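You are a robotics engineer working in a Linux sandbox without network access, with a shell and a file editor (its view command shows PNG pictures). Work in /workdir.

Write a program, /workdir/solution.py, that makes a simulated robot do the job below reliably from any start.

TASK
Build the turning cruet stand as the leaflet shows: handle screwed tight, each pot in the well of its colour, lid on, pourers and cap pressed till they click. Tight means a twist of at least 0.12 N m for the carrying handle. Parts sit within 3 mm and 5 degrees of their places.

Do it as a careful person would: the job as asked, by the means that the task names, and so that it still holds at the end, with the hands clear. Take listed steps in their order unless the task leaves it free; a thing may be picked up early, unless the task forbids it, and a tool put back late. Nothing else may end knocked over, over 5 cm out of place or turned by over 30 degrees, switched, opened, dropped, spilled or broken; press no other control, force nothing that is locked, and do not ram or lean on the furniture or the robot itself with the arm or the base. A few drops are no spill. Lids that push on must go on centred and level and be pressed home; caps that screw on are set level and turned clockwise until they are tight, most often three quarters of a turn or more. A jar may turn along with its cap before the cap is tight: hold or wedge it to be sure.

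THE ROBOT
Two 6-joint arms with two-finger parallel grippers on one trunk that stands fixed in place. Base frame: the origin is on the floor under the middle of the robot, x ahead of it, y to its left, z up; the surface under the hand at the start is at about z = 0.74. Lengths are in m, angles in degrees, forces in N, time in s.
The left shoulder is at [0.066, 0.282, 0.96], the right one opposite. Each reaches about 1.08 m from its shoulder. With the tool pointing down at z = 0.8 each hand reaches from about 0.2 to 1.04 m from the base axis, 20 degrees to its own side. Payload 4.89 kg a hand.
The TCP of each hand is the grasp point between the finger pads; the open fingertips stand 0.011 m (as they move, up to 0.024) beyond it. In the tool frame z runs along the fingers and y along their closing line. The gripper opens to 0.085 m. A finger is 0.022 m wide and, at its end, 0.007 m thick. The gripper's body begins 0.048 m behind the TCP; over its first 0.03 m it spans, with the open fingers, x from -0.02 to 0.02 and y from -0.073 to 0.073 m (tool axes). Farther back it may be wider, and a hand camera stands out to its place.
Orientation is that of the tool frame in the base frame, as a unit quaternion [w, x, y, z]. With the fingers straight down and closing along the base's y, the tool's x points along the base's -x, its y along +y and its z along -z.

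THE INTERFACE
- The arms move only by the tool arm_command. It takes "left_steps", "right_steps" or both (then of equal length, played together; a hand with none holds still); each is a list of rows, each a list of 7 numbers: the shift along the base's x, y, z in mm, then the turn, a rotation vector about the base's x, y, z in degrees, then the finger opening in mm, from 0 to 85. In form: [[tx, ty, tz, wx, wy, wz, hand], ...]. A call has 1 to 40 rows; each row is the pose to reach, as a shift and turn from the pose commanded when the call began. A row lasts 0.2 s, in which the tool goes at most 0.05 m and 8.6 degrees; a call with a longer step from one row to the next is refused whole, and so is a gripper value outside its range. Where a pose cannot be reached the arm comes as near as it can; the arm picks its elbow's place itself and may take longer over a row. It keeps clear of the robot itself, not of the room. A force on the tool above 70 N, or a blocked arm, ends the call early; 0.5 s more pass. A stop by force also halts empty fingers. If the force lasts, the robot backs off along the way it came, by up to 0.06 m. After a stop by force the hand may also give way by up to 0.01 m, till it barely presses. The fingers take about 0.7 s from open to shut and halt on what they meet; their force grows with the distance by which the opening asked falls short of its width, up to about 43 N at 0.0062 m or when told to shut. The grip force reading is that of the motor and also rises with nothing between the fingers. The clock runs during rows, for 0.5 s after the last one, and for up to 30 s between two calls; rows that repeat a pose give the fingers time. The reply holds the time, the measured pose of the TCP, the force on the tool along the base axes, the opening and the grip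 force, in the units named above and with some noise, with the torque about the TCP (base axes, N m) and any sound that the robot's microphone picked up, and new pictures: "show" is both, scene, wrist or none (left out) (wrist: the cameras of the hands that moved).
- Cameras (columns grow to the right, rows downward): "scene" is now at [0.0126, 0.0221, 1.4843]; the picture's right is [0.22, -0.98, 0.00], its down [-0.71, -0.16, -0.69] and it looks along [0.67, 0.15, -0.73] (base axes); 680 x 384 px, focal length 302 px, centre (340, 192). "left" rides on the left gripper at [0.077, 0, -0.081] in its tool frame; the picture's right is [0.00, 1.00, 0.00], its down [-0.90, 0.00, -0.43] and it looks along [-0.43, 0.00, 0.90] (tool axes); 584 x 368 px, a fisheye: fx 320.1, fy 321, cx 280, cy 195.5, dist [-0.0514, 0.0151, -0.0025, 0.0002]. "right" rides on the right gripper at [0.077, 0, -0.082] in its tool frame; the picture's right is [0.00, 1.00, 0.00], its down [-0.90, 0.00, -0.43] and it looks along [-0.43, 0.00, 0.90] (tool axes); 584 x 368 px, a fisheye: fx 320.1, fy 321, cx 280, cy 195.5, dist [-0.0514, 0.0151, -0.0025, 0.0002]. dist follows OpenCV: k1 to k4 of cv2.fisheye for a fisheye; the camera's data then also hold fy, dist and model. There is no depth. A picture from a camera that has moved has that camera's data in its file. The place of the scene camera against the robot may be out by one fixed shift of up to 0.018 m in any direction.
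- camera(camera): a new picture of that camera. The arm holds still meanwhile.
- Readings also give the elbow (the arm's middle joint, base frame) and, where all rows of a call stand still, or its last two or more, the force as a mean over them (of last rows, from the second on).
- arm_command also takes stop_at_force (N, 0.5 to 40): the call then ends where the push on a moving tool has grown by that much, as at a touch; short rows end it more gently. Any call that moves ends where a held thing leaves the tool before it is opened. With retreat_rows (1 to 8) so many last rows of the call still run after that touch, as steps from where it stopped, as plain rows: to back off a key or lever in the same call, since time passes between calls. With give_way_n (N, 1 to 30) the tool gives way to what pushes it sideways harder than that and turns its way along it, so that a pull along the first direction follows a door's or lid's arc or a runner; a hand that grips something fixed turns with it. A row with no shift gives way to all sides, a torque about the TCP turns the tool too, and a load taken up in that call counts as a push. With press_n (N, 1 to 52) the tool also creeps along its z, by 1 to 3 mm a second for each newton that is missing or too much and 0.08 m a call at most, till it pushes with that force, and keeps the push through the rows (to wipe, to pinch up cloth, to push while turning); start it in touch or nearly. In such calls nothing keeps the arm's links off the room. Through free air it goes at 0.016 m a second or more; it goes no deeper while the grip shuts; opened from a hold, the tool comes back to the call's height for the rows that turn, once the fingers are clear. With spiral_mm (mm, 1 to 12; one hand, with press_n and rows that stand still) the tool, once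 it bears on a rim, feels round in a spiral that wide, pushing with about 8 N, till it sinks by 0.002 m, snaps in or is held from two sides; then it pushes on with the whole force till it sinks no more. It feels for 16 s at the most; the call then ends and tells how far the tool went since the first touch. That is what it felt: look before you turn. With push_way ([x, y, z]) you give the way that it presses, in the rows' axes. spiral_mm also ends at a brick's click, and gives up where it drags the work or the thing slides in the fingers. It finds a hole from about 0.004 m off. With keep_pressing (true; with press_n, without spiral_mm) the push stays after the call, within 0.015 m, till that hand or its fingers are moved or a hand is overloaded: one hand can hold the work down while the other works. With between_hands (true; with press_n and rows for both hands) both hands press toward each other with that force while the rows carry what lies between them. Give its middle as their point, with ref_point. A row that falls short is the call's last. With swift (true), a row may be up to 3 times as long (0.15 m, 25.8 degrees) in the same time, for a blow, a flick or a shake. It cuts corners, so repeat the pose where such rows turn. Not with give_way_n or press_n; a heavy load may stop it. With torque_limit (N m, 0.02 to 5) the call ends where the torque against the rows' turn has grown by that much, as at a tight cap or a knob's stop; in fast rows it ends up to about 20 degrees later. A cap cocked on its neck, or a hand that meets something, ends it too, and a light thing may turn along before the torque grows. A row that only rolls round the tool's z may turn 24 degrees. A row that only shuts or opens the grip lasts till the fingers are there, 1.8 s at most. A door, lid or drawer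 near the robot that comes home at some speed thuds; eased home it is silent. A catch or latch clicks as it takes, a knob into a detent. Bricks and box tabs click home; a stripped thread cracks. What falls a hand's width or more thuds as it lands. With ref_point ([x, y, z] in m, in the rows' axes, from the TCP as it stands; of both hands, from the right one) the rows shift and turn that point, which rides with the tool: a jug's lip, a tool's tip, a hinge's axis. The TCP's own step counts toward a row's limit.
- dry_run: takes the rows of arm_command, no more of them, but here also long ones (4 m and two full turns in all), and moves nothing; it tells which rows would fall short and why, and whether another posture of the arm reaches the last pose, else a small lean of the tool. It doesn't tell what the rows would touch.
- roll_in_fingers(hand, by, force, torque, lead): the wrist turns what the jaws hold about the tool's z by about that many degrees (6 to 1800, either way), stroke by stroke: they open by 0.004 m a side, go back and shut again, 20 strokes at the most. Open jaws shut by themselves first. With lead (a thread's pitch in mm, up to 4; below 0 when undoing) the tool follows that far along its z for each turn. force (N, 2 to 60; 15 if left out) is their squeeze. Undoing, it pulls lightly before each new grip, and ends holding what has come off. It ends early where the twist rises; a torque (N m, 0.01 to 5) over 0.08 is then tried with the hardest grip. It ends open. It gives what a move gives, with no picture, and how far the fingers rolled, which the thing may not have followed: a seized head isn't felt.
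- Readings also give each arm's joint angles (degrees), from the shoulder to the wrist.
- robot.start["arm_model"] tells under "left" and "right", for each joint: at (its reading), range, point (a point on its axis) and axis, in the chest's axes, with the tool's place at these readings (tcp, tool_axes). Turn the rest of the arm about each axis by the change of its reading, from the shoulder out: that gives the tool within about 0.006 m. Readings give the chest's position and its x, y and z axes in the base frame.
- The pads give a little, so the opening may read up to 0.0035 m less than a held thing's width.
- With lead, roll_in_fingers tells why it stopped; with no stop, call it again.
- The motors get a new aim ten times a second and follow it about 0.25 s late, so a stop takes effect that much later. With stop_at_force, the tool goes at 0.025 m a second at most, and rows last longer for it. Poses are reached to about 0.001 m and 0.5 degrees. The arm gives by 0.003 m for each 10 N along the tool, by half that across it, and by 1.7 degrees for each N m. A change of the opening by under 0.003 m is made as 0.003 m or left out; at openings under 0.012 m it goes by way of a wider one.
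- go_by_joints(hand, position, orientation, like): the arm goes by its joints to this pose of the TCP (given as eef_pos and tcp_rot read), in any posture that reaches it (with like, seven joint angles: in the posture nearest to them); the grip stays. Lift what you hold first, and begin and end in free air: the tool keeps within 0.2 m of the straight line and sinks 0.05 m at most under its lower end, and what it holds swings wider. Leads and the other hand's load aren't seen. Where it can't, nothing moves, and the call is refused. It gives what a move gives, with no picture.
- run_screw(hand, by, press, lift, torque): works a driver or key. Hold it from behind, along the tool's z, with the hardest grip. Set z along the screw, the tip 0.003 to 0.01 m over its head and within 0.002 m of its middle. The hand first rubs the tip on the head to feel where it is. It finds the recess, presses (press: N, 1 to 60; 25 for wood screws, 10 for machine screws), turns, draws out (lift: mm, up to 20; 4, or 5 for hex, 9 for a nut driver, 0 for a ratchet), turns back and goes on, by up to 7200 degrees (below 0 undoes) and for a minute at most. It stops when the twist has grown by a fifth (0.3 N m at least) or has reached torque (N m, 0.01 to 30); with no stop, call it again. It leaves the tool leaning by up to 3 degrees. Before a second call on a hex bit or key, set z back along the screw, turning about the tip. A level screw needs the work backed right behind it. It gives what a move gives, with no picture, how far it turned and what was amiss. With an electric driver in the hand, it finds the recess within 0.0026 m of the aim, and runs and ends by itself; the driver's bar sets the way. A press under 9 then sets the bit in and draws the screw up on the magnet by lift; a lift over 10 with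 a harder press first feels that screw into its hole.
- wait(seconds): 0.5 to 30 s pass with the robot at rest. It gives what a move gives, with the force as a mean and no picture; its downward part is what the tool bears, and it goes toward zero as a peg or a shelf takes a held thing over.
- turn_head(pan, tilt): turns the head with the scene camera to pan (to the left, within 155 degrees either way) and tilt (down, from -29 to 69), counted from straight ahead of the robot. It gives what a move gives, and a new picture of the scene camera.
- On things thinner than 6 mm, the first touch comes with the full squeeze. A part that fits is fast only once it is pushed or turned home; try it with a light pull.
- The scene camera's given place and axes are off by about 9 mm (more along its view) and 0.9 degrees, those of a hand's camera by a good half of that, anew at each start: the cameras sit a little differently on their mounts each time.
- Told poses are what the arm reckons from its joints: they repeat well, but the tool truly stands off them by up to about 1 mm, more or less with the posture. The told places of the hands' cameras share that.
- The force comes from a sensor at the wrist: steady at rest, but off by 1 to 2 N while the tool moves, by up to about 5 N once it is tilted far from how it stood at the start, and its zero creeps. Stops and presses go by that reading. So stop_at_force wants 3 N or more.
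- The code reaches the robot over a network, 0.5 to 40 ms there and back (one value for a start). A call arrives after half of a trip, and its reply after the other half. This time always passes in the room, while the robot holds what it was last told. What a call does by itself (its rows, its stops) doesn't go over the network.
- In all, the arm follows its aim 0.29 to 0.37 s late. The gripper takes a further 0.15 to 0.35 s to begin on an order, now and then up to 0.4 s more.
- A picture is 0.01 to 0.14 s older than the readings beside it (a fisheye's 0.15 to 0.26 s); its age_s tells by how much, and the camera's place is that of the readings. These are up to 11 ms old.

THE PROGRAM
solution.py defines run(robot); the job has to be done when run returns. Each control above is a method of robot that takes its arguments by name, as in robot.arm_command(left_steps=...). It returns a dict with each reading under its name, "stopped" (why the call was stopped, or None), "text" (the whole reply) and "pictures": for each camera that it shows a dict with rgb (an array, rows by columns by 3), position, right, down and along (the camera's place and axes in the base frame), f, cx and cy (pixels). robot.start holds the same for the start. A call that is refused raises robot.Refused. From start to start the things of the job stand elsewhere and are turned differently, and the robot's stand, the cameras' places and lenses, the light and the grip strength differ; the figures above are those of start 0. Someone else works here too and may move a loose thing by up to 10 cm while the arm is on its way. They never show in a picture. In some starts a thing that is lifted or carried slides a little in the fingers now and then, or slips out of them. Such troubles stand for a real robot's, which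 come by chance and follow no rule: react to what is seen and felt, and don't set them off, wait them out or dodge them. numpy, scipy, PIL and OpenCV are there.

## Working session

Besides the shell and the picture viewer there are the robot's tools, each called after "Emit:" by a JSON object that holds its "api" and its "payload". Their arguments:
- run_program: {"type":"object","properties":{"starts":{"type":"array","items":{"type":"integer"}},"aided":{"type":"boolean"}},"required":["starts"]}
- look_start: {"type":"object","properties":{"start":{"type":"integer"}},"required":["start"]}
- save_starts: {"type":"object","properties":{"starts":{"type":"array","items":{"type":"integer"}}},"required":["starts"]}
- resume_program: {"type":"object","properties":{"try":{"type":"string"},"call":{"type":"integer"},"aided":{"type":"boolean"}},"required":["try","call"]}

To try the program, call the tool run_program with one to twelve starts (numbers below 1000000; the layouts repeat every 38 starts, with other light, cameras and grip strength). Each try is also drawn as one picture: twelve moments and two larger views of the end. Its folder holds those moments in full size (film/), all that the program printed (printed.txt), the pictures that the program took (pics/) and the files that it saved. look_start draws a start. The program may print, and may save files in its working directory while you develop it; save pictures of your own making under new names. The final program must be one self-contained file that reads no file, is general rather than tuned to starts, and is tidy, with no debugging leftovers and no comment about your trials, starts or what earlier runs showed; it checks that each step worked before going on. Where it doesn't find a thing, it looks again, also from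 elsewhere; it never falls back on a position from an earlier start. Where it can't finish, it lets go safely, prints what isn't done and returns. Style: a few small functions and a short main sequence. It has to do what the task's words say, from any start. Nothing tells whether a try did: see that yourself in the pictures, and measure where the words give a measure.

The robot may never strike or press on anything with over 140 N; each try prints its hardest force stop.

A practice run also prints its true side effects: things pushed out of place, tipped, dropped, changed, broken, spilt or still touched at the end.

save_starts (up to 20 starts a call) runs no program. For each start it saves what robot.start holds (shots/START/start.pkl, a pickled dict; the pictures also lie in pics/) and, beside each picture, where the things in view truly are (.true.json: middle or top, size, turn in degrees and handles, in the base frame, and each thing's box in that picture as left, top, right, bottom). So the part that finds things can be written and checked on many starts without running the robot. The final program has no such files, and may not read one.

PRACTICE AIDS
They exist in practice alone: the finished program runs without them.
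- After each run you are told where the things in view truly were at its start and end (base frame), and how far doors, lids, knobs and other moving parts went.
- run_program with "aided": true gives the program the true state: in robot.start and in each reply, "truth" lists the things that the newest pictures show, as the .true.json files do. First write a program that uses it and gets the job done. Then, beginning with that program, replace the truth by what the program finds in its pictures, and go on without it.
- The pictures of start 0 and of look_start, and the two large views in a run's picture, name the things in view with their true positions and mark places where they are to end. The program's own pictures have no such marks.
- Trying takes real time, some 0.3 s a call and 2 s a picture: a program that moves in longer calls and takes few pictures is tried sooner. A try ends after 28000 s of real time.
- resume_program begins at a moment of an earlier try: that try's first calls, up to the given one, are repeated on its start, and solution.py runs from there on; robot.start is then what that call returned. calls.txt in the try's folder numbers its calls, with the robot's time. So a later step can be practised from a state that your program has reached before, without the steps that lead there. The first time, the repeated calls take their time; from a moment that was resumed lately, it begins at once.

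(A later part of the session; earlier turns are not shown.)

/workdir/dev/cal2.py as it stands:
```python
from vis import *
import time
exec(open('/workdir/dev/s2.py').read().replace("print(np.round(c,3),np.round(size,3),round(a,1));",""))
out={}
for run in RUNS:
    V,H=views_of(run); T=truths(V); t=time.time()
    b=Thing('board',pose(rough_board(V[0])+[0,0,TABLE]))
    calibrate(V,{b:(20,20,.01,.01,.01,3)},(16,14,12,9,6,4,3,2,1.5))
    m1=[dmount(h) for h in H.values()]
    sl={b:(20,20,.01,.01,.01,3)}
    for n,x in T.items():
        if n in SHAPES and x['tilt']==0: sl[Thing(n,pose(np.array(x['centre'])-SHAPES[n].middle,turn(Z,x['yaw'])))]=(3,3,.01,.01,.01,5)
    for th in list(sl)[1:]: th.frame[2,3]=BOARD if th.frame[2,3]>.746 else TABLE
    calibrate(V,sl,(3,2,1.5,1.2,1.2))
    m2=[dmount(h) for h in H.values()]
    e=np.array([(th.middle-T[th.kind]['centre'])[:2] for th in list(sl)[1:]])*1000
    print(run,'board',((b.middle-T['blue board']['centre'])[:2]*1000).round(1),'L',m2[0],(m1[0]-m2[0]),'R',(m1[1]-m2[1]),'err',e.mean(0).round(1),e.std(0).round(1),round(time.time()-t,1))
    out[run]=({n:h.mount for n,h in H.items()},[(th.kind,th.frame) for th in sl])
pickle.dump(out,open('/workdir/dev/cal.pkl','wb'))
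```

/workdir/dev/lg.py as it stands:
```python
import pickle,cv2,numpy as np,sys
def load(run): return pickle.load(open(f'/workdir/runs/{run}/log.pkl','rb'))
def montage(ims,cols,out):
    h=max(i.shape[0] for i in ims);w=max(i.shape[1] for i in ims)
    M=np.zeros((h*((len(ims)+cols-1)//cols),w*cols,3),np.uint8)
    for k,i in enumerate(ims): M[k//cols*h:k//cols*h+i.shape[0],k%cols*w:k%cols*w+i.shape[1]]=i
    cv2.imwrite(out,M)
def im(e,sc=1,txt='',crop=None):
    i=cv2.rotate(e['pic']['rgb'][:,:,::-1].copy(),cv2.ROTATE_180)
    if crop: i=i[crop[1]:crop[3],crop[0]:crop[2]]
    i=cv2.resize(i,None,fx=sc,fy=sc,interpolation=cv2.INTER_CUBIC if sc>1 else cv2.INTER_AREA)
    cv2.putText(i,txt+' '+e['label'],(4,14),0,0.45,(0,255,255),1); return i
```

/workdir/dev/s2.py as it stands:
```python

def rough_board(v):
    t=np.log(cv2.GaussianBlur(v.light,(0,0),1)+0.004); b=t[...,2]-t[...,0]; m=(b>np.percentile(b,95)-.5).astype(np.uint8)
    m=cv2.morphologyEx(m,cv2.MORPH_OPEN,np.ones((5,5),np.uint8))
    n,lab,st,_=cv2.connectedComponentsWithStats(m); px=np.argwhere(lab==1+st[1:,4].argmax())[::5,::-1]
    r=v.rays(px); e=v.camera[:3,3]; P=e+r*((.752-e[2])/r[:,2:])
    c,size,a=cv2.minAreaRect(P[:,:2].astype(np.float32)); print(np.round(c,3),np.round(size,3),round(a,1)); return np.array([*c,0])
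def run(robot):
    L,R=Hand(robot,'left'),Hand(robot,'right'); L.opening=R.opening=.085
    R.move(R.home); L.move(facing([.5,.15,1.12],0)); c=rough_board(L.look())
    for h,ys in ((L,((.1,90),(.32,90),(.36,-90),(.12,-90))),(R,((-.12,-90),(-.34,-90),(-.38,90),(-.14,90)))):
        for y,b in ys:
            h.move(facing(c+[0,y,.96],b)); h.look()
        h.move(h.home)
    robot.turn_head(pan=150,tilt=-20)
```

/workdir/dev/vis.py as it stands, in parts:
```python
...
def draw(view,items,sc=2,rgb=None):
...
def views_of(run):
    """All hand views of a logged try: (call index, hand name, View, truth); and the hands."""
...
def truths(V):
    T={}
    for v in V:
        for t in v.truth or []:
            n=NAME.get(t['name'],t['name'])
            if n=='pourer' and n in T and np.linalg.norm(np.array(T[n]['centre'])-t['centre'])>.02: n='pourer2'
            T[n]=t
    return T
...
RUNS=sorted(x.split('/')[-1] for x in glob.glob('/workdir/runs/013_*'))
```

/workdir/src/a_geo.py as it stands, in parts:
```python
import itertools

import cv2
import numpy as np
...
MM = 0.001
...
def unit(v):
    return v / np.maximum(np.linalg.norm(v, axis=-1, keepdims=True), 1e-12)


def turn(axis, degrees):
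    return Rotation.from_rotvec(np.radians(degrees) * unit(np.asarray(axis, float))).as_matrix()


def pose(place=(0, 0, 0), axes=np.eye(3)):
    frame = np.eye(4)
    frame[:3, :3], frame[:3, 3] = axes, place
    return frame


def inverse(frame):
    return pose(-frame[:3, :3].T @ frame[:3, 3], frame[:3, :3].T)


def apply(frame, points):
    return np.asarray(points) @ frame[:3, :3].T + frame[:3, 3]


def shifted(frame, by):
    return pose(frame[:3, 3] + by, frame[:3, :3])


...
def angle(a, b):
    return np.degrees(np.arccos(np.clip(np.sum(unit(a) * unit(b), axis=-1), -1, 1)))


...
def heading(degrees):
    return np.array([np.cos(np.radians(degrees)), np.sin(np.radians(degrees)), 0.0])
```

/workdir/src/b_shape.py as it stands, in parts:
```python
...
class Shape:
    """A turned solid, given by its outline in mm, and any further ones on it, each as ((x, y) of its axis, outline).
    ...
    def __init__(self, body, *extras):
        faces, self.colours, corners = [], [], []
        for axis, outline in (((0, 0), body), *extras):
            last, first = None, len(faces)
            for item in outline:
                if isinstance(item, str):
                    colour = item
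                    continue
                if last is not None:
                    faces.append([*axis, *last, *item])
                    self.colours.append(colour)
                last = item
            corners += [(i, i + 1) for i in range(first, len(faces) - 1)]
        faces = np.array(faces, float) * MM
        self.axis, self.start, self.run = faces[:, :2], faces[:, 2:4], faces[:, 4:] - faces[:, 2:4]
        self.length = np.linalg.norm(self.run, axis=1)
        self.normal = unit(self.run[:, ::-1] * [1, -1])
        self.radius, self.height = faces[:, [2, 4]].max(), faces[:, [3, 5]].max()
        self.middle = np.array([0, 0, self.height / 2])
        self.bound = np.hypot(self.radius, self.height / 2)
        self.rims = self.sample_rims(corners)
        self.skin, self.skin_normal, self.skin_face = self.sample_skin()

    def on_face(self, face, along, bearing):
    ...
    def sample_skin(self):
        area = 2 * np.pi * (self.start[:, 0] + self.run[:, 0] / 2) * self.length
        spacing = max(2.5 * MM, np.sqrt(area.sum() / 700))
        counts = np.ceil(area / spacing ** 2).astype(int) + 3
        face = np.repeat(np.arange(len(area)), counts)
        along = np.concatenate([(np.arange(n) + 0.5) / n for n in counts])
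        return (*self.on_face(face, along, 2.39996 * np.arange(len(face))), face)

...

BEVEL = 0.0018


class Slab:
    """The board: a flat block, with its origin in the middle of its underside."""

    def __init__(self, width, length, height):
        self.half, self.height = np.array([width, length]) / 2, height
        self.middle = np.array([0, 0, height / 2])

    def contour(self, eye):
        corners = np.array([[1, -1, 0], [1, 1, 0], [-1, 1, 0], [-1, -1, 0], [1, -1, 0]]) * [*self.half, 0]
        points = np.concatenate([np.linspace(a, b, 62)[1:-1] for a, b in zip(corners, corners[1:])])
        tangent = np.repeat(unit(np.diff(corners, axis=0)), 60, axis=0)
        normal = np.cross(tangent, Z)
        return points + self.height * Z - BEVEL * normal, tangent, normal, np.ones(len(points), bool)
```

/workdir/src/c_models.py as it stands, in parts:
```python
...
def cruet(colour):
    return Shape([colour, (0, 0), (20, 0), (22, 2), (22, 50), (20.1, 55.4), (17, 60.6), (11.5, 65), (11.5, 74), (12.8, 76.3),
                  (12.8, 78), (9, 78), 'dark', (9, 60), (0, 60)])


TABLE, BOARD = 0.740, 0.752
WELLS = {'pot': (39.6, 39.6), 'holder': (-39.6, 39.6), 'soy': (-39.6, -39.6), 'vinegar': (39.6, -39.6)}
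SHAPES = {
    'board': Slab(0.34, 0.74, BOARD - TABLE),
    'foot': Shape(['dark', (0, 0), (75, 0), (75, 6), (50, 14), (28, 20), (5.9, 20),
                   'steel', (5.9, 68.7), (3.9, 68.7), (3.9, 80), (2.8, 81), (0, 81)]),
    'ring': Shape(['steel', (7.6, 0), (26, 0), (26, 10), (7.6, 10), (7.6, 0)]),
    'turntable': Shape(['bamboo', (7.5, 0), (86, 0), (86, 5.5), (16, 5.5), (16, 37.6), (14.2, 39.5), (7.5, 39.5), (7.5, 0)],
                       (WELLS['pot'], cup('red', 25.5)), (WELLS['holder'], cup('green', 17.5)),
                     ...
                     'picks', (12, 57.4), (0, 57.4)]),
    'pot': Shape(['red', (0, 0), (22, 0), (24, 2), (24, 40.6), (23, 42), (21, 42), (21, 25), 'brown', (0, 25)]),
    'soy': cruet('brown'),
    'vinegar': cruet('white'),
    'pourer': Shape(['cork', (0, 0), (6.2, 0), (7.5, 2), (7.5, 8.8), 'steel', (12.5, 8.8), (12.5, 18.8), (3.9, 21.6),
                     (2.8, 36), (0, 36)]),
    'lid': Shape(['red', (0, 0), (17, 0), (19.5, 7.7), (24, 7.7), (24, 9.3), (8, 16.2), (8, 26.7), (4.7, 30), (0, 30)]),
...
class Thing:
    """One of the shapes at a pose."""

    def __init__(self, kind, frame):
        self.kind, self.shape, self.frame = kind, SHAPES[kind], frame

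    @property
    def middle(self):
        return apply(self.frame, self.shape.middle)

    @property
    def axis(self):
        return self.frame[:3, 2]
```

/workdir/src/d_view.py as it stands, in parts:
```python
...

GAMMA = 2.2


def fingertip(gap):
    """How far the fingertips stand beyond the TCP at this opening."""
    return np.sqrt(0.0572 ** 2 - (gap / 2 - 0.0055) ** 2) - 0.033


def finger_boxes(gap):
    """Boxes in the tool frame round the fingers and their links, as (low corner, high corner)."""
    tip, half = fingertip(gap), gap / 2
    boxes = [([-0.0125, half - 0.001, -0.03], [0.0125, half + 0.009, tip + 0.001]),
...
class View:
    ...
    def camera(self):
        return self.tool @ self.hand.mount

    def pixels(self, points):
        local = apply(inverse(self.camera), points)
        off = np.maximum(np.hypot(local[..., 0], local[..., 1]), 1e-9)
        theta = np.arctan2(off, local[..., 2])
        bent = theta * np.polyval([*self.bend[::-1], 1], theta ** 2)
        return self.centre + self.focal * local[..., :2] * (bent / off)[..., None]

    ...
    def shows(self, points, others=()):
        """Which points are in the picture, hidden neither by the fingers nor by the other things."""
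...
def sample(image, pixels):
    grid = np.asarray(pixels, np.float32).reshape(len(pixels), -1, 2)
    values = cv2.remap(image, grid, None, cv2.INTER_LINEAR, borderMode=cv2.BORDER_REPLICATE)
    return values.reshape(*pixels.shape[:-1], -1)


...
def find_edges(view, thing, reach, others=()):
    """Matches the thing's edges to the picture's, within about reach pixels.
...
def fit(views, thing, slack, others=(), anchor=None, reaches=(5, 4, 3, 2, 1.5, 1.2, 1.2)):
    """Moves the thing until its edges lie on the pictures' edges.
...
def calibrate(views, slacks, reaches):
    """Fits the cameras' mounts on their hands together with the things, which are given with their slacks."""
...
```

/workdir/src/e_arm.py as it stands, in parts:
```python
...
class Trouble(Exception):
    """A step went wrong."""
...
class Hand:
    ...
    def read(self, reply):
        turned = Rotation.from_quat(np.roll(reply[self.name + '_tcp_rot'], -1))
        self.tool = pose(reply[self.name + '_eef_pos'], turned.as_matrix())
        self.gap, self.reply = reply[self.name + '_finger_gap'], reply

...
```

```bash
cd /workdir && python - <<'EOF'
s=open('src/b_shape.py').read()
s=s.replace("BEVEL = 0.0018\n\n\n","").replace(" - BEVEL * normal","").replace('"""The board: a flat block, with its origin in the middle of its underside."""','"""The board: a flat block, with its origin in the middle of its underside and the outline of its top face."""')
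open('src/b_shape.py','w').write(s)
s=open('src/c_models.py').read()
s=s.replace("Slab(0.34, 0.74, BOARD - TABLE),","Slab(0.3365, 0.738, BOARD - TABLE),\n    'socket': Shape(['board', (9, 0), (12, 0), (12, 14), (9, 14), (9, 0)]),")
s=s.replace("'cork', (0, 0), (6.2, 0), (7.5, 2), (7.5, 8.8), 'steel', (12.5, 8.8), (12.5, 18.8), (3.9, 21.6),\n                     (2.8, 36), (0, 36)","'steel', (0, 0), (6.2, 0), (7.5, 2), (7.5, 8.8), (12.5, 8.8), (12.5, 18.8), (3.9, 21.6), (2.8, 36), (0, 36)").replace("'picks'","'bamboo'").replace("(21, 42), (21, 25), 'brown', (0, 25)","(21, 42), (21, 25), (0, 25)")
s=s.replace("(12.8, 78), (9, 78), 'dark', (9, 60)","(12.8, 78), (9, 78), (9, 60)")
open('src/c_models.py','w').write(s)
EOF
cd dev; python cal2.py | cut -c1-200 | head -3; cat > /tmp/t.py <<'EOF'
import sys; sys.path.insert(0,'/workdir/dev')
from vis import *
C=pickle.load(open('/workdir/dev/cal.pkl','rb'))
for r0 in (10.5,12.5):
  SHAPES['socket']=Shape(['board',(r0-2.2,0),(r0,0),(r0,14),(r0-2.2,14),(r0-2.2,0)])
  for run in RUNS[:5]:
    V,H=views_of(run)
    for n in H: H[n].mount=C[run][0][n]
    b=C[run][1][0][1]; o=[]
    for c in((-.09,.14),(-.07,-.16),(-.07,-.21)):
        t=fit(V[1:],Thing('socket',b@pose([*c,.012])),(5,5,.1,.1,.1,.1),reaches=(8,6,4,3,2,1.5,1.2))
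        E=[find_edges(v,t,1.2) for v in V[1:]]; m=np.concatenate([e[3]*np.exp(-.5*(e[2]/.8)**2) for e in E])
        o+=[(inverse(b)@t.frame)[:2,3]*1000,m.mean().round(2)]
    print(r0,run,*o)
EOF
python /tmp/t.py
```

```text
013_start39 board [-0.4 -0.4] L [-2.99  4.38  8.1  -0.18 -0.25 -0.05] [-0.94 -0.15 -1.07 -0.01  0.04  0.04] R [-0.24  0.28  0.12  0.05 -0.06  0.  ] err [-0.3 -0.2] [0.2 0.2] 1.1
013_start40 board [-1.1 -0. ] L [ 4.48 -3.31 -3.34 -0.17 -0.31 -0.1 ] [-1.15  0.2  -0.46  0.03 -0.05  0.07] R [ 0.44 -0.82 -0.08 -0.12 -0.19  0.02] err [-0.5  0. ] [0.3 0.3] 0.9
013_start41 board [-0.2 -0. ] L [ 0.98  5.26 -0.34 -0.14 -0.36 -0.16] [-1.12 -0.39 -0.55 -0.04  0.03  0.01] R [-0.3  -0.42  0.13 -0.06 -0.04  0.03] err [-0.2 -0.1] [0.3 0.4] 0.9
10.5 013_start39 [-89.57  139.628] 0.44 [ -68.885 -154.976] 0.22 [ -68.836 -213.031] 0.28
10.5 013_start40 [-89.504 139.464] 0.42 [ -68.75  -156.475] 0.18 [ -68.688 -213.508] 0.26
10.5 013_start41 [-89.548 140.376] 0.43 [ -69.047 -155.353] 0.25 [ -68.902 -213.244] 0.29
10.5 013_start44 [-89.156 140.737] 0.19 [ -68.749 -156.414] 0.18 [ -70.651 -213.851] 0.22
10.5 013_start46 [-89.439 139.408] 0.47 [ -68.731 -156.107] 0.23 [ -68.544 -213.735] 0.36
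12.5 013_start39 [-89.198 139.622] 0.58 [ -69.567 -158.102] 0.15 [ -69.195 -210.85 ] 0.19
12.5 013_start40 [-89.513 139.467] 0.57 [ -69.634 -158.124] 0.11 [ -70.199 -212.596] 0.21
12.5 013_start41 [-89.408 140.54 ] 0.5 [ -69.695 -157.526] 0.19 [ -69.867 -211.093] 0.21
12.5 013_start44 [-89.199 140.032] 0.26 [ -69.527 -158.634] 0.12 [ -71.364 -212.458] 0.18
12.5 013_start46 [-89.045 139.439] 0.64 [ -69.764 -158.313] 0.18 [ -69.114 -210.653] 0.21
```

```bash
cd /workdir && python - <<'EOF'
s=open('src/a_geo.py').read()
s=s.replace("import itertools\n","import itertools\nfrom functools import cached_property\n")
open('src/a_geo.py','w').write(s)
s=open('src/d_view.py').read()
s=s.replace('''GAMMA = 2.2
''','''GAMMA = 2.2
BOARD_LIGHT = np.float32([0.4, 0.8, 1.35])
# Logarithms of red over green, blue over green and brightness, in a picture whose board has BOARD_LIGHT: means, spreads.
COLOURS = {
    'board': ((-0.65, 0.5, -0.25), (0.1, 0.08, 0.4)), 'table': ((-0.05, -0.15, -0.05), (0.06, 0.05, 0.35)),
    'bamboo': ((0.45, -0.85, 0), (0.15, 0.2, 0.7)), 'brown': ((0.55, -0.3, -1.3), (0.2, 0.18, 0.7)),
    'red': ((1.8, -0.15, -1.3), (0.5, 0.3, 0.9)), 'green': ((-1.35, -0.8, 0), (0.25, 0.25, 0.8)),
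    'dark': ((-0.14, 0.1, -2.3), (0.1, 0.1, 0.5)), 'steel': ((-0.15, 0, 0.4), (0.16, 0.16, 1)),
    'white': ((-0.08, -0.12, 0.9), (0.08, 0.08, 0.4)), 'cloth': ((0.38, -1.85, 0.7), (0.12, 0.25, 0.5)),
}
''')
s=s.replace('''    def pixels(self, points):''','''    @cached_property
    def colours(self):
        """For each colour, how likely each pixel is to show it."""
        blueness = np.log((self.light[..., 2] + 0.004) / (self.light[..., 0] + 0.004))
        board = np.median(self.light[blueness > np.percentile(blueness, 97) - 0.4], axis=0)
        red, green, blue = cv2.split(np.log(cv2.GaussianBlur(self.light, (0, 0), 0.7) * (BOARD_LIGHT / board) + 0.03))
        look = np.dstack([red - green, blue - green, green])
        odds = {name: (1 + np.sum(((look - np.float32(mean)) / np.float32(spread)) ** 2, -1) / 6) ** -4.5 / np.prod(spread)
                for name, (mean, spread) in COLOURS.items()}
        rough = cv2.GaussianBlur(np.abs(green - cv2.GaussianBlur(green, (0, 0), 3)), (0, 0), 1.5)
        odds['table'] /= 1 + (rough / 0.05) ** 6
        total = sum(odds.values()) + 0.2
        shares = {name: (value / total).astype(np.float32) for name, value in odds.items()}
        return dict(shares, steel=shares['steel'] + shares['white'], white=shares['white'] + 0.6 * shares['steel'])

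    def pixels(self, points):''')
open('src/d_view.py','w').write(s)
EOF
cat > /tmp/t.py <<'EOF'
import sys; sys.path.insert(0,'/workdir/dev')
from vis import *
import time
PAL={'board':(90,40,0),'table':(60,60,60),'bamboo':(80,170,220),'brown':(20,60,130),'red':(0,0,255),'green':(0,255,0),'dark':(130,0,130),'steel':(255,255,255),'cloth':(0,255,255)}
ims=[]
for run,ks in(('013_start53',(1,5,6)),('013_start41',(4,6,7)),('013_start54',(5,6,7))):
    V,H=views_of(run)
    for k in ks:
        t=time.time(); c=V[k].colours; 
        ims.append(cv2.rotate(sum(c[n][...,None]*np.array(p) for n,p in PAL.items()).astype(np.uint8),cv2.ROTATE_180))
print(time.time()-t)
montage(ims,3,'/tmp/a.png')
EOF
python /tmp/t.py
```

```text
0.10219836235046387
```

View /tmp/a.png

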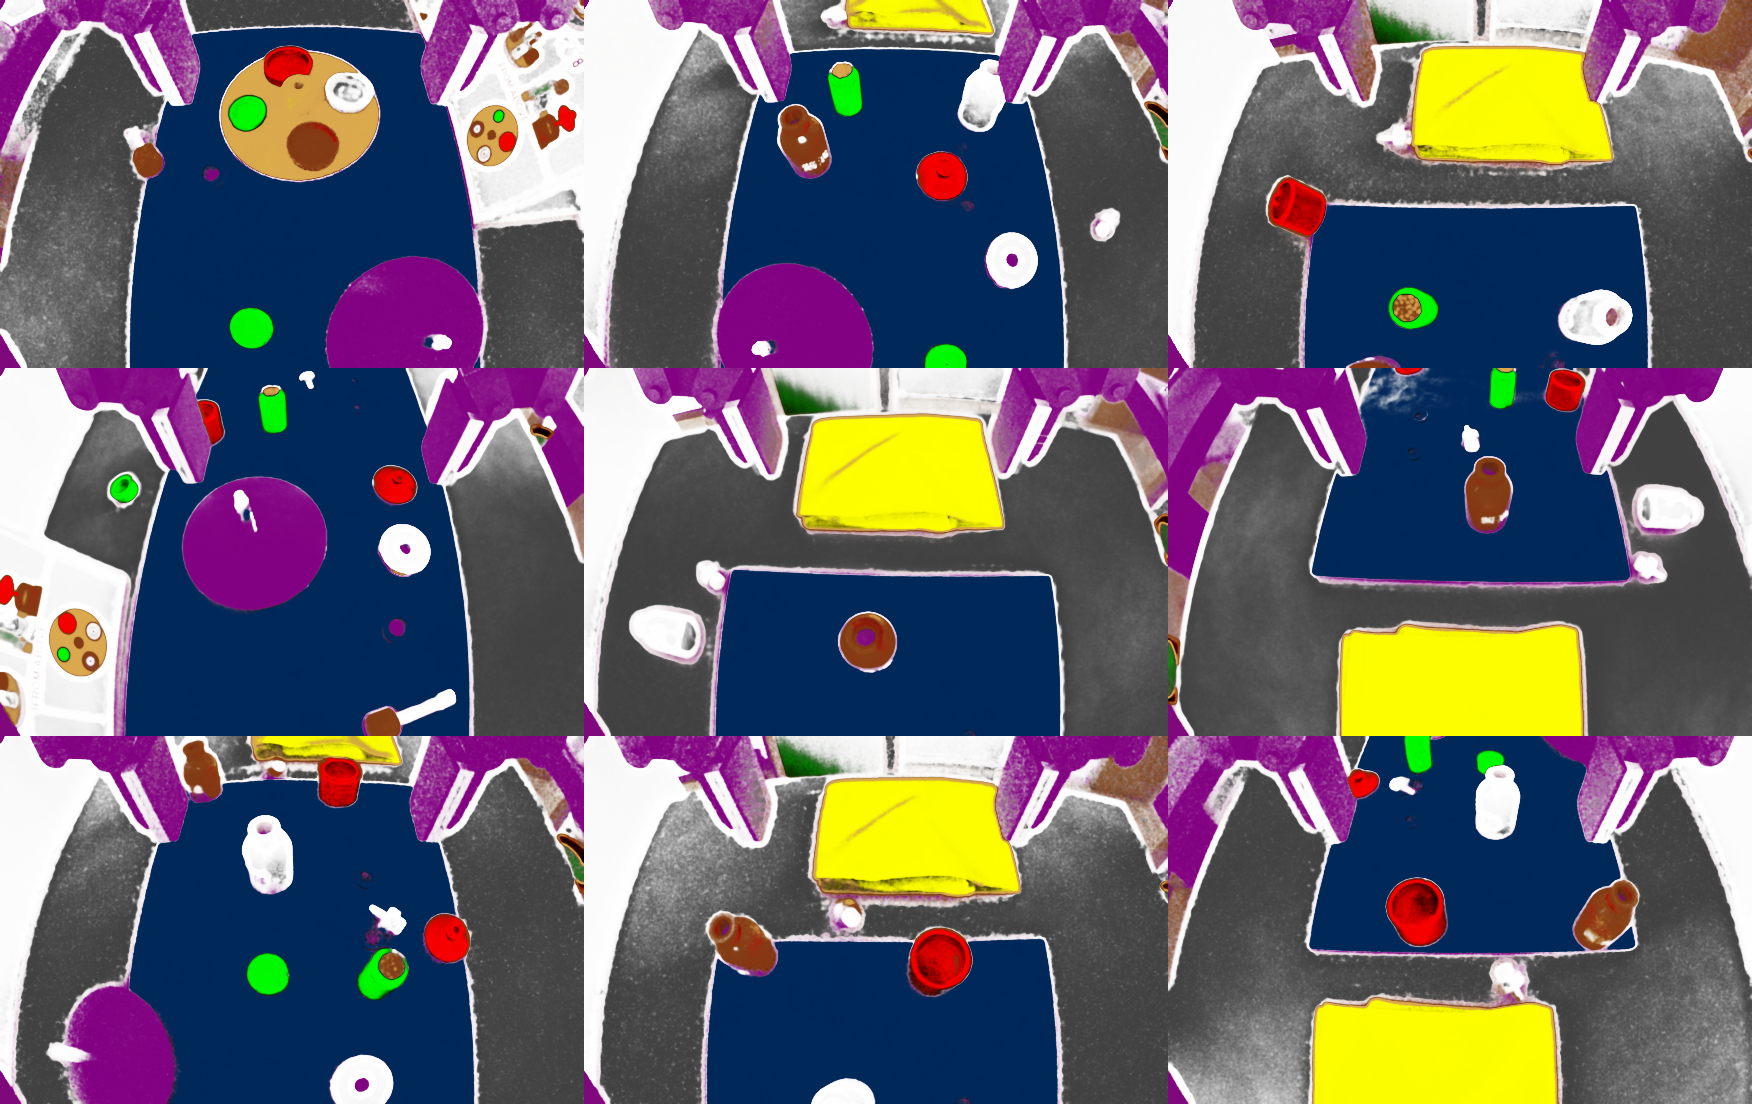

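```bash
cd /workdir && python - <<'EOF'
s=open('src/b_shape.py').read()
s=s.replace('''        self.skin, self.skin_normal, self.skin_face = self.sample_skin()
''','''        self.skin, self.skin_normal, self.skin_colour = self.sample_skin()
        self.colour = max(self.colours, key=list(self.skin_colour).count)
        self.heart = self.skin[self.skin_colour == self.colour, 2].mean() * Z
''').replace("np.arange(len(face))), face)","np.arange(len(face))), np.array(self.colours)[face])")
open('src/b_shape.py','w').write(s)
s=open('src/c_models.py').read()
s+='''
    @property
    def skin(self):
        return apply(self.frame, self.shape.skin)
'''
s=s.replace("SHAPES = {","SOCKETS = ((-90, 140), (-70, -160), (-70, -210))\nSHAPES = {")
open('src/c_models.py','w').write(s)
EOF
cat > src/f_find.py <<'EOF'


# ---------------------------------------------------------------- finding the parts

PARTS = ('turntable', 'foot', 'soy', 'vinegar', 'pot', 'holder', 'handle', 'lid', 'cap', 'ring', 'pourer', 'pourer 2')
CELL = 0.004
CONVINCING = 0.3


def kind_of(name):
    return name.split()[0]


def colour_match(views, thing, others=()):
    """How much of the thing the pictures show, in skin points, and what share of that has its proper colour."""
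    skin, normal = thing.skin, thing.shape.skin_normal @ thing.frame[:3, :3].T
    area = proper = 1e-6
    for view in views:
        slant = np.sum(normal * unit(view.camera[:3, 3] - skin), 1)
        seen = slant > 0.1
        seen[seen] = view.shows(skin[seen] + MM * normal[seen], others)
        for colour in set(thing.shape.skin_colour[seen]):
            these = seen & (thing.shape.skin_colour == colour)
            proper += slant[these] @ sample(view.colours[colour], view.pixels(skin[these]))[:, 0]
        area += slant[seen].sum()
    return area / len(views), proper / area


def agreement(views, thing, others=()):
    """How many edge points of the thing a picture shows, and how well (0 to 1) edges and colours bear it out."""
    edges = [find_edges(view, thing, 1.5, others) for view in views]
    miss, weight = (np.concatenate([found[k] for found in edges]) for k in (2, 3))
    if len(miss) < 20:
        return 0, 0
    on_edge = np.mean(np.sqrt(weight) * np.exp(-0.5 * (miss / 0.9) ** 2))
    return len(miss) / len(views), on_edge * colour_match(views, thing, [thing, *others])[1]


def rough_board(view):
    """Where the largest blue patch of one picture lies."""
    patch = cv2.morphologyEx(np.uint8(view.colours['board'] > 0.5), cv2.MORPH_OPEN, np.ones((5, 5), np.uint8))
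    labels = cv2.connectedComponents(patch)[1]
    if np.count_nonzero(labels) < 10000:
        raise Trouble('the board is not in view')
    rays = view.rays(np.argwhere(labels == 1 + np.bincount(labels.ravel())[1:].argmax())[::5, ::-1])
    points = view.camera[:3, 3] + rays * (BOARD - view.camera[2, 3]) / rays[:, 2:]
    centre, sides, turned = cv2.minAreaRect(np.float32(points[:, :2]))
    turned += 90 * (sides[0] > sides[1])
    return Thing('board', pose([*centre, TABLE], turn(Z, (turned + 90) % 180 - 90)))


class Scene:
    """What is known to lie on the table."""

    def __init__(self, board):
        self.board, self.parts = board, {}

    def things(self, but=None):
        sockets = [Thing('socket', self.board.frame @ pose([x * MM, y * MM, BOARD - TABLE])) for x, y in SOCKETS]
        return [part for name, part in self.parts.items() if name != but] + sockets

    def inside_board(self, points):
        """How far inside the board's outline the points are."""
        return np.min(self.board.shape.half - np.abs(apply(inverse(self.board.frame), points)[..., :2]), -1)

    def ground(self, points):
        return np.where(self.inside_board(points) > 0, BOARD, TABLE)

    def rested(self, thing):
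        """The thing, let down or lifted until it touches the ground."""
        skin = thing.skin
        return Thing(thing.kind, shifted(thing.frame, np.max(self.ground(skin) - skin[:, 2]) * Z))

    def likely_places(self, views, shape, height, others, count):
        """Where the pictures, laid over each other at this height above the ground, show most of the shape's colour."""
        x, y = np.meshgrid(np.arange(-0.38, 0.34, CELL), np.arange(-0.58, 0.56, CELL), indexing='ij')
        cells = apply(self.board.frame, np.dstack([x, y, 0 * x]))
        cells[..., 2] = self.ground(cells) + height
        votes, voters = np.zeros(x.shape), np.full(x.shape, 1e-3)
        for view in views:
            seen = (np.linalg.norm(cells - view.camera[:3, 3], axis=-1) < 0.48) & ((x < 0.175) | (y < 0.09))
            seen[seen] = view.shows(cells[seen], others)
            votes += seen * sample(view.colours[shape.colour], view.pixels(cells))[..., 0]
            voters += seen
        spread = 0.5 * shape.radius / CELL
        patches = cv2.GaussianBlur(votes / voters, (0, 0), spread) - 0.6 * cv2.GaussianBlur(votes / voters, (0, 0), 3 * spread)
        peaks = (patches == cv2.dilate(patches, np.ones((7, 7)))) & (patches > max(0.12, 0.45 * patches.max()))
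        return cells[peaks][np.argsort(-patches[peaks])][:count]

    def guesses(self, views, kind, others):
        """For each likely place, the views of it and the stances that best fit its colours."""
        shape = SHAPES[kind]
        stances = [(shape.heart[2], (0, 25, 180) if shape.radius < 0.03 else (0, 8))]
        if shape.height > shape.radius and shape.radius < 0.03:
            stances.append((shape.radius, (90, 120)))
        for height, tilts in stances:
            for place in self.likely_places(views, shape, height, others, 5):
                near = [view for view in views if np.linalg.norm(place - view.camera[:3, 3]) < 0.48
                        and view.shows(place + shape.radius * np.array([X, -X, Y, -Y]), others).sum() > 1]
                ways = [turn(heading(bearing), tilt) for tilt in tilts for bearing in range(0, 360, 30 if tilt % 180 else 360)]
                if kind == 'turntable':
                    ways = [turn(Z, spin) for spin in range(0, 360, 10)]
                things = [self.rested(Thing(kind, pose(place - way @ shape.heart, way))) for way in ways]
                if near:
                    yield near, things

    def search(self, views, name):
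        """The pose of the part that the pictures bear out best, or None."""
        others, best, found = self.things(but=name), 0, None
        for near, things in self.guesses(views, kind_of(name), others):
            merits = np.array([area * (share - 0.4) for area, share in (colour_match(near, thing, others) for thing in things)])
            for k in np.argsort(-merits)[:6]:
                if merits[k] > 0:
                    thing = fit(near, things[k], (8, 8, 4, 12, 12, 20), others, reaches=(6, 5, 4, 3, 2, 1.5, 1.2))
                    size, match = agreement(near, thing, others)
                    if DEBUG: DEBUG.append((name, thing, size, match, merits[k]))
                    if size * (match - CONVINCING) > best:
                        best, found = size * (match - CONVINCING), thing
        return found
DEBUG=[]
EOF
cat > dev/det1.py <<'EOF'
from vis import *
import time
def survey_offline(run):
    V,H=views_of(run); V=V[:9]
    b=rough_board(V[0]); calibrate(V,{b:(20,20,.01,.01,.01,3)},(16,14,12,9,6,4,3,2,1.5))
    return V,H,Scene(b)
if __name__=='__main__':
  for run in sys.argv[1:] or RUNS:
    t0=time.time(); V,H,S=survey_offline(run); T=truths(V); o=[]; DEBUG[:]=[(0,)*5]
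    for n in PARTS:
        t=time.time(); f=S.search(V[1:],n)
        if f is None: o.append(f'{n}: NONE'); continue
        S.parts[n]=f; x=min((x for k,x in T.items() if k.startswith(kind_of(n))),key=lambda x:np.linalg.norm(f.middle-x['centre']))
        D=[d for d in DEBUG if d[0]==n]; me=[d for d in D if d[1] is f][0]
        rival=max([d for d in D if np.linalg.norm(d[1].middle-f.middle)>.004 or angle(d[1].axis,f.axis)>15],key=lambda d:d[2]*(d[3]-CONVINCING),default=(0,0,0,0))
        e=np.linalg.norm(f.middle-x['centre'])*1000; dt=angle(f.axis,Z)-x['tilt']
        o.append(f"{n[:4]} {e:.1f}/{dt:.0f} {me[3]:.2f}({rival[3]:.2f})"+('!!!' if e>3 or abs(dt)>8 else ''))
    print(run[4:],f'{time.time()-t0:.0f}s',len(DEBUG),' | '.join(o),flush=True)
EOF
cd dev; OMP_NUM_THREADS=1 python det1.py 013_start53 013_start54 013_start41
```

```text
start53 29s 391 turntable: NONE | foot 2.1/1 0.45(0.37) | soy 1.8/1 0.44(0.26) | vine 2.5/0 0.52(0.30) | pot 4.0/-0 0.46(0.48)!!! | hold 3.9/179 0.37(0.30)!!! | hand 6.5/11 0.43(0.28)!!! | lid 3.5/2 0.51(0.36)!!! | cap 2.2/3 0.65(0.43) | ring 2.4/1 0.61(0.60) | pour 3.7/-82 0.43(0.40)!!! | pour 12.6/80 0.37(0.32)!!!
start54 29s 392 turn 1.6/1 0.36(0.10) | foot 1.3/-0 0.45(0.26) | soy 0.9/0 0.48(0.21) | vine 1.1/0 0.67(0.28) | pot 677.8/160 0.48(0.38)!!! | hold 1.7/0 0.45(0.47) | hand 1.1/1 0.38(0.20) | lid 2.0/3 0.59(0.29) | cap 1.2/5 0.67(0.45) | ring 0.8/0 0.72(0.71) | pour 1.9/2 0.38(0.31) | pourer 2: NONE
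start41 31s 387 turn 2.9/1 0.32(0.17) | foot 1.8/1 0.55(0.00) | soy 0.9/0 0.49(0.23) | vine 1.1/0 0.77(0.35) | pot 0.8/1 0.42(0.49) | hold 1.4/1 0.50(0.53) | handle: NONE | lid 1.5/1 0.60(0.37) | cap 1.1/-8 0.50(0.54) | ring 1.1/1 0.73(0.71) | pour 7.1/-82 0.38(0.36)!!! | pourer 2: NONE
```

```bash
cd /workdir/dev && cat > /tmp/t.py <<'EOF'
import sys; sys.path.insert(0,'/workdir/dev')
from det1 import *
C=pickle.load(open('/workdir/dev/cal.pkl','rb'))
for run in RUNS:
    V,H,S=survey_offline(run); T=truths(V)
    print(run,((S.board.middle-T['blue board']['centre'])[:2]*1000).round(1),[((h.mount-C[run][0][n])[:3,3]*1000).round(1) for n,h in H.items()], rough_board(V[0]).middle-S.board.middle)
EOF
python /tmp/t.py
```

```text
013_start39 [-0.4 -0.6] [array([-0.9, -0.1, -1.1]), array([-0.2,  0.3,  0.1])] [-0.001 -0.    -0.   ]
013_start40 [-1.1  0.1] [array([-1.2,  0.2, -0.5]), array([ 0.5, -0.8, -0.1])] [-0.002 -0.001 -0.   ]
013_start41 [-0.2 -0.1] [array([-1.1, -0.4, -0.6]), array([-0.3, -0.4,  0.1])] [-0.001 -0.001 -0.   ]
013_start44 [ 0.1 -0.6] [array([-0. ,  0.5, -0.3]), array([-1.3,  0.3, -0.8])] [-0.002  0.001 -0.   ]
013_start46 [0.  0.1] [array([-0.7,  0.4, -1. ]), array([1.5, 1. , 0. ])] [-0.    -0.001  0.   ]
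013_start47 [-0.4  0.2] [array([-0.4,  0.3, -0.8]), array([ 0.3, -0. ,  0.2])] [ 0.    -0.002  0.   ]
013_start48 [-0.5 -0.1] [array([ 1. , -0.2, -0.7]), array([ 1.1, -0.1,  0.3])] [-0.  0.  0.]
013_start50 [-0.1  0.3] [array([-0.1,  0.2, -0.3]), array([ 0.1,  1.9, -0.2])] [-0.  0.  0.]
013_start51 [-0.3 -0. ] [array([ 0.2,  0.3, -0.4]), array([-0.1, -2.5,  0.3])] [-0.002  0.     0.   ]
013_start53 [-0.2 -1.3] [array([-0.4,  1.2, -0.5]), array([-1.3,  2. ,  0.4])] [-0.002  0.001 -0.   ]
013_start54 [-0.3  0.1] [array([-0.3,  0.3, -0.7]), array([0.2, 0.2, 0.5])] [-0.001 -0.    -0.   ]
013_start55 [-0.5  0.3] [array([ 0.6,  0.1, -0.6]), array([0.6, 1.7, 0.3])] [-0.     0.001  0.   ]
```

```bash
cd /workdir/dev && cat > /tmp/t.py <<'EOF'
import sys; sys.path.insert(0,'/workdir/dev')
from det1 import *
C=pickle.load(open('/workdir/dev/cal.pkl','rb'))
run='013_start53'
V,H,S=survey_offline(run); T=truths(V)
for n in H: H[n].mount=C[run][0][n]
P=[Thing(*x) for x in C[run][1][1:]]
for t in P:
    near=[v for v in V[1:] if v.shows(t.middle[None]).all() and np.linalg.norm(t.middle-v.camera[:3,3])<.48]
    E=[find_edges(v,t,1.5,[]) for v in near]; m=np.concatenate([e[2] for e in E]); w=np.concatenate([e[3] for e in E])
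    print(t.kind,len(near),np.round(agreement(near,t),2),'w',np.percentile(w,[10,30,50,70]).round(2),'miss',np.percentile(abs(m),[30,50,70,90]).round(2),np.round(colour_match(near,t,[t]),2))
DEBUG[:]=[(0,)*5]
for n in('turntable','pot','handle','pourer'):
    if n=='pot': S.parts={t.kind:t for t in P}
    f=S.search(V[1:],n); S.parts[n]=f
    if f is None: del S.parts[n]
    for d in sorted([d for d in DEBUG if d[0]==n],key=lambda d:-d[2]*(d[3]-.3))[:8]: print(n,d[1].middle,d[1].axis.round(2),np.round(d[2:],2))
ims=[]
for k in(1,4,5,6,7,8): ims.append(draw(V[k],list(S.parts.values()),1))
montage(ims,3,'/tmp/a.png')
EOF
python /tmp/t.py
```

```text
foot 4 [178.     0.57] w [0.15 0.5  1.   1.  ] miss [0.24 0.48 0.82 1.44] [208.19   0.94]
ring 3 [134.33   0.71] w [0.5 0.5 1.  1. ] miss [0.13 0.23 0.36 1.07] [223.15   0.91]
turntable 4 [776.     0.45] w [0.28 0.5  0.5  1.  ] miss [0.26 0.48 0.77 1.7 ] [208.1    0.74]
soy 3 [202.67   0.53] w [0.5 1.  1.  1. ] miss [0.18 0.28 0.47 0.94] [133.73   0.67]
vinegar 4 [162.75   0.71] w [0.5 1.  1.  1. ] miss [0.13 0.22 0.34 0.54] [114.59   0.81]
lid 4 [146.     0.61] w [0.5 0.5 1.  1. ] miss [0.22 0.35 0.56 1.18] [200.58   0.85]
holder 4 [212.     0.54] w [0.5 0.5 1.  1. ] miss [0.21 0.37 0.62 1.49] [116.15   0.79]
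cap 3 [88.   0.7] w [0.5 1.  1.  1. ] miss [0.15 0.28 0.48 1.21] [139.49   0.9 ]
turntable [0.687 0.259 0.772] [-0.   -0.01  1.  ] [783.25   0.27  52.87]
turntable [0.685 0.257 0.772] [-0.01 -0.03  1.  ] [786.5    0.18  50.99]
turntable [0.685 0.256 0.772] [-0.01 -0.03  1.  ] [774.     0.17  47.57]
turntable [0.682 0.253 0.773] [-0.04 -0.05  1.  ] [789.75   0.1   36.38]
turntable [0.682 0.252 0.772] [-0.07 -0.05  1.  ] [761.75   0.1   34.05]
turntable [0.683 0.252 0.772] [-0.02 -0.05  1.  ] [779.     0.07  22.53]
pot [ 0.881 -0.321  0.768] [0.41 0.   0.91] [241.     0.54  55.44]
pot [ 0.881 -0.321  0.768] [ 0.41 -0.01  0.91] [242.     0.54  48.01]
pot [ 0.881 -0.321  0.768] [ 0.41 -0.    0.91] [241.5    0.54  53.93]
pot [ 0.881 -0.321  0.768] [0.41 0.01 0.91] [241.     0.53  53.76]
pot [ 0.881 -0.321  0.768] [0.41 0.09 0.91] [240.5    0.46  48.24]
pot [ 0.882 -0.321  0.769] [-0.42 -0.   -0.91] [116.5    0.62  48.61]
pot [ 0.881 -0.319  0.767] [ 0.17  0.98 -0.11] [167.     0.38  59.64]
pot [ 0.884 -0.318  0.767] [ 0.39 -0.88 -0.28] [117.     0.33  53.78]
handle [0.516 0.212 0.765] [ 0.59 -0.8   0.1 ] [141.5    0.43  60.14]
handle [0.509 0.205 0.765] [ 0.82 -0.56  0.12] [140.5    0.29  25.95]
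handle [0.53  0.211 0.784] [ 0.04 -0.78 -0.62] [152.5    0.27  37.19]
handle [ 0.78  -0.161  0.792] [-0.15 -0.29  0.94] [61.    0.2  19.22]
handle [ 0.776 -0.161  0.792] [-0.03 -0.3   0.95] [62.33  0.21 18.03]
handle [ 0.776 -0.172  0.793] [0.04 0.09 0.99] [65.    0.21  8.63]
handle [0.53  0.217 0.768] [ 0.07 -1.   -0.03] [143.     0.26  33.68]
handle [ 0.786 -0.17   0.794] [-0.32 -0.05  0.95] [55.67  0.17 14.15]
pourer [ 0.784 -0.41   0.752] [ 1.    0.05 -0.  ] [133.5    0.46  47.27]
pourer [ 0.446 -0.086  0.75 ] [-0.89 -0.43 -0.16] [122.5    0.41  57.99]
pourer [ 0.443 -0.086  0.749] [-0.88 -0.29 -0.36] [119.5    0.39  58.46]
pourer [ 0.448 -0.085  0.757] [0.57 0.07 0.82] [108.5    0.34  52.19]
pourer [ 0.448 -0.084  0.751] [ 0.89  0.45 -0.02] [118.5    0.34  57.6 ]
pourer [ 0.442 -0.085  0.749] [-0.77  0.12 -0.63] [117.     0.32  56.74]
pourer [ 0.439 -0.085  0.746] [-0.79  0.25 -0.56] [117.5    0.32  55.99]
pourer [ 0.443 -0.086  0.748] [-0.36  0.71 -0.61] [122.     0.31  57.4 ]
```

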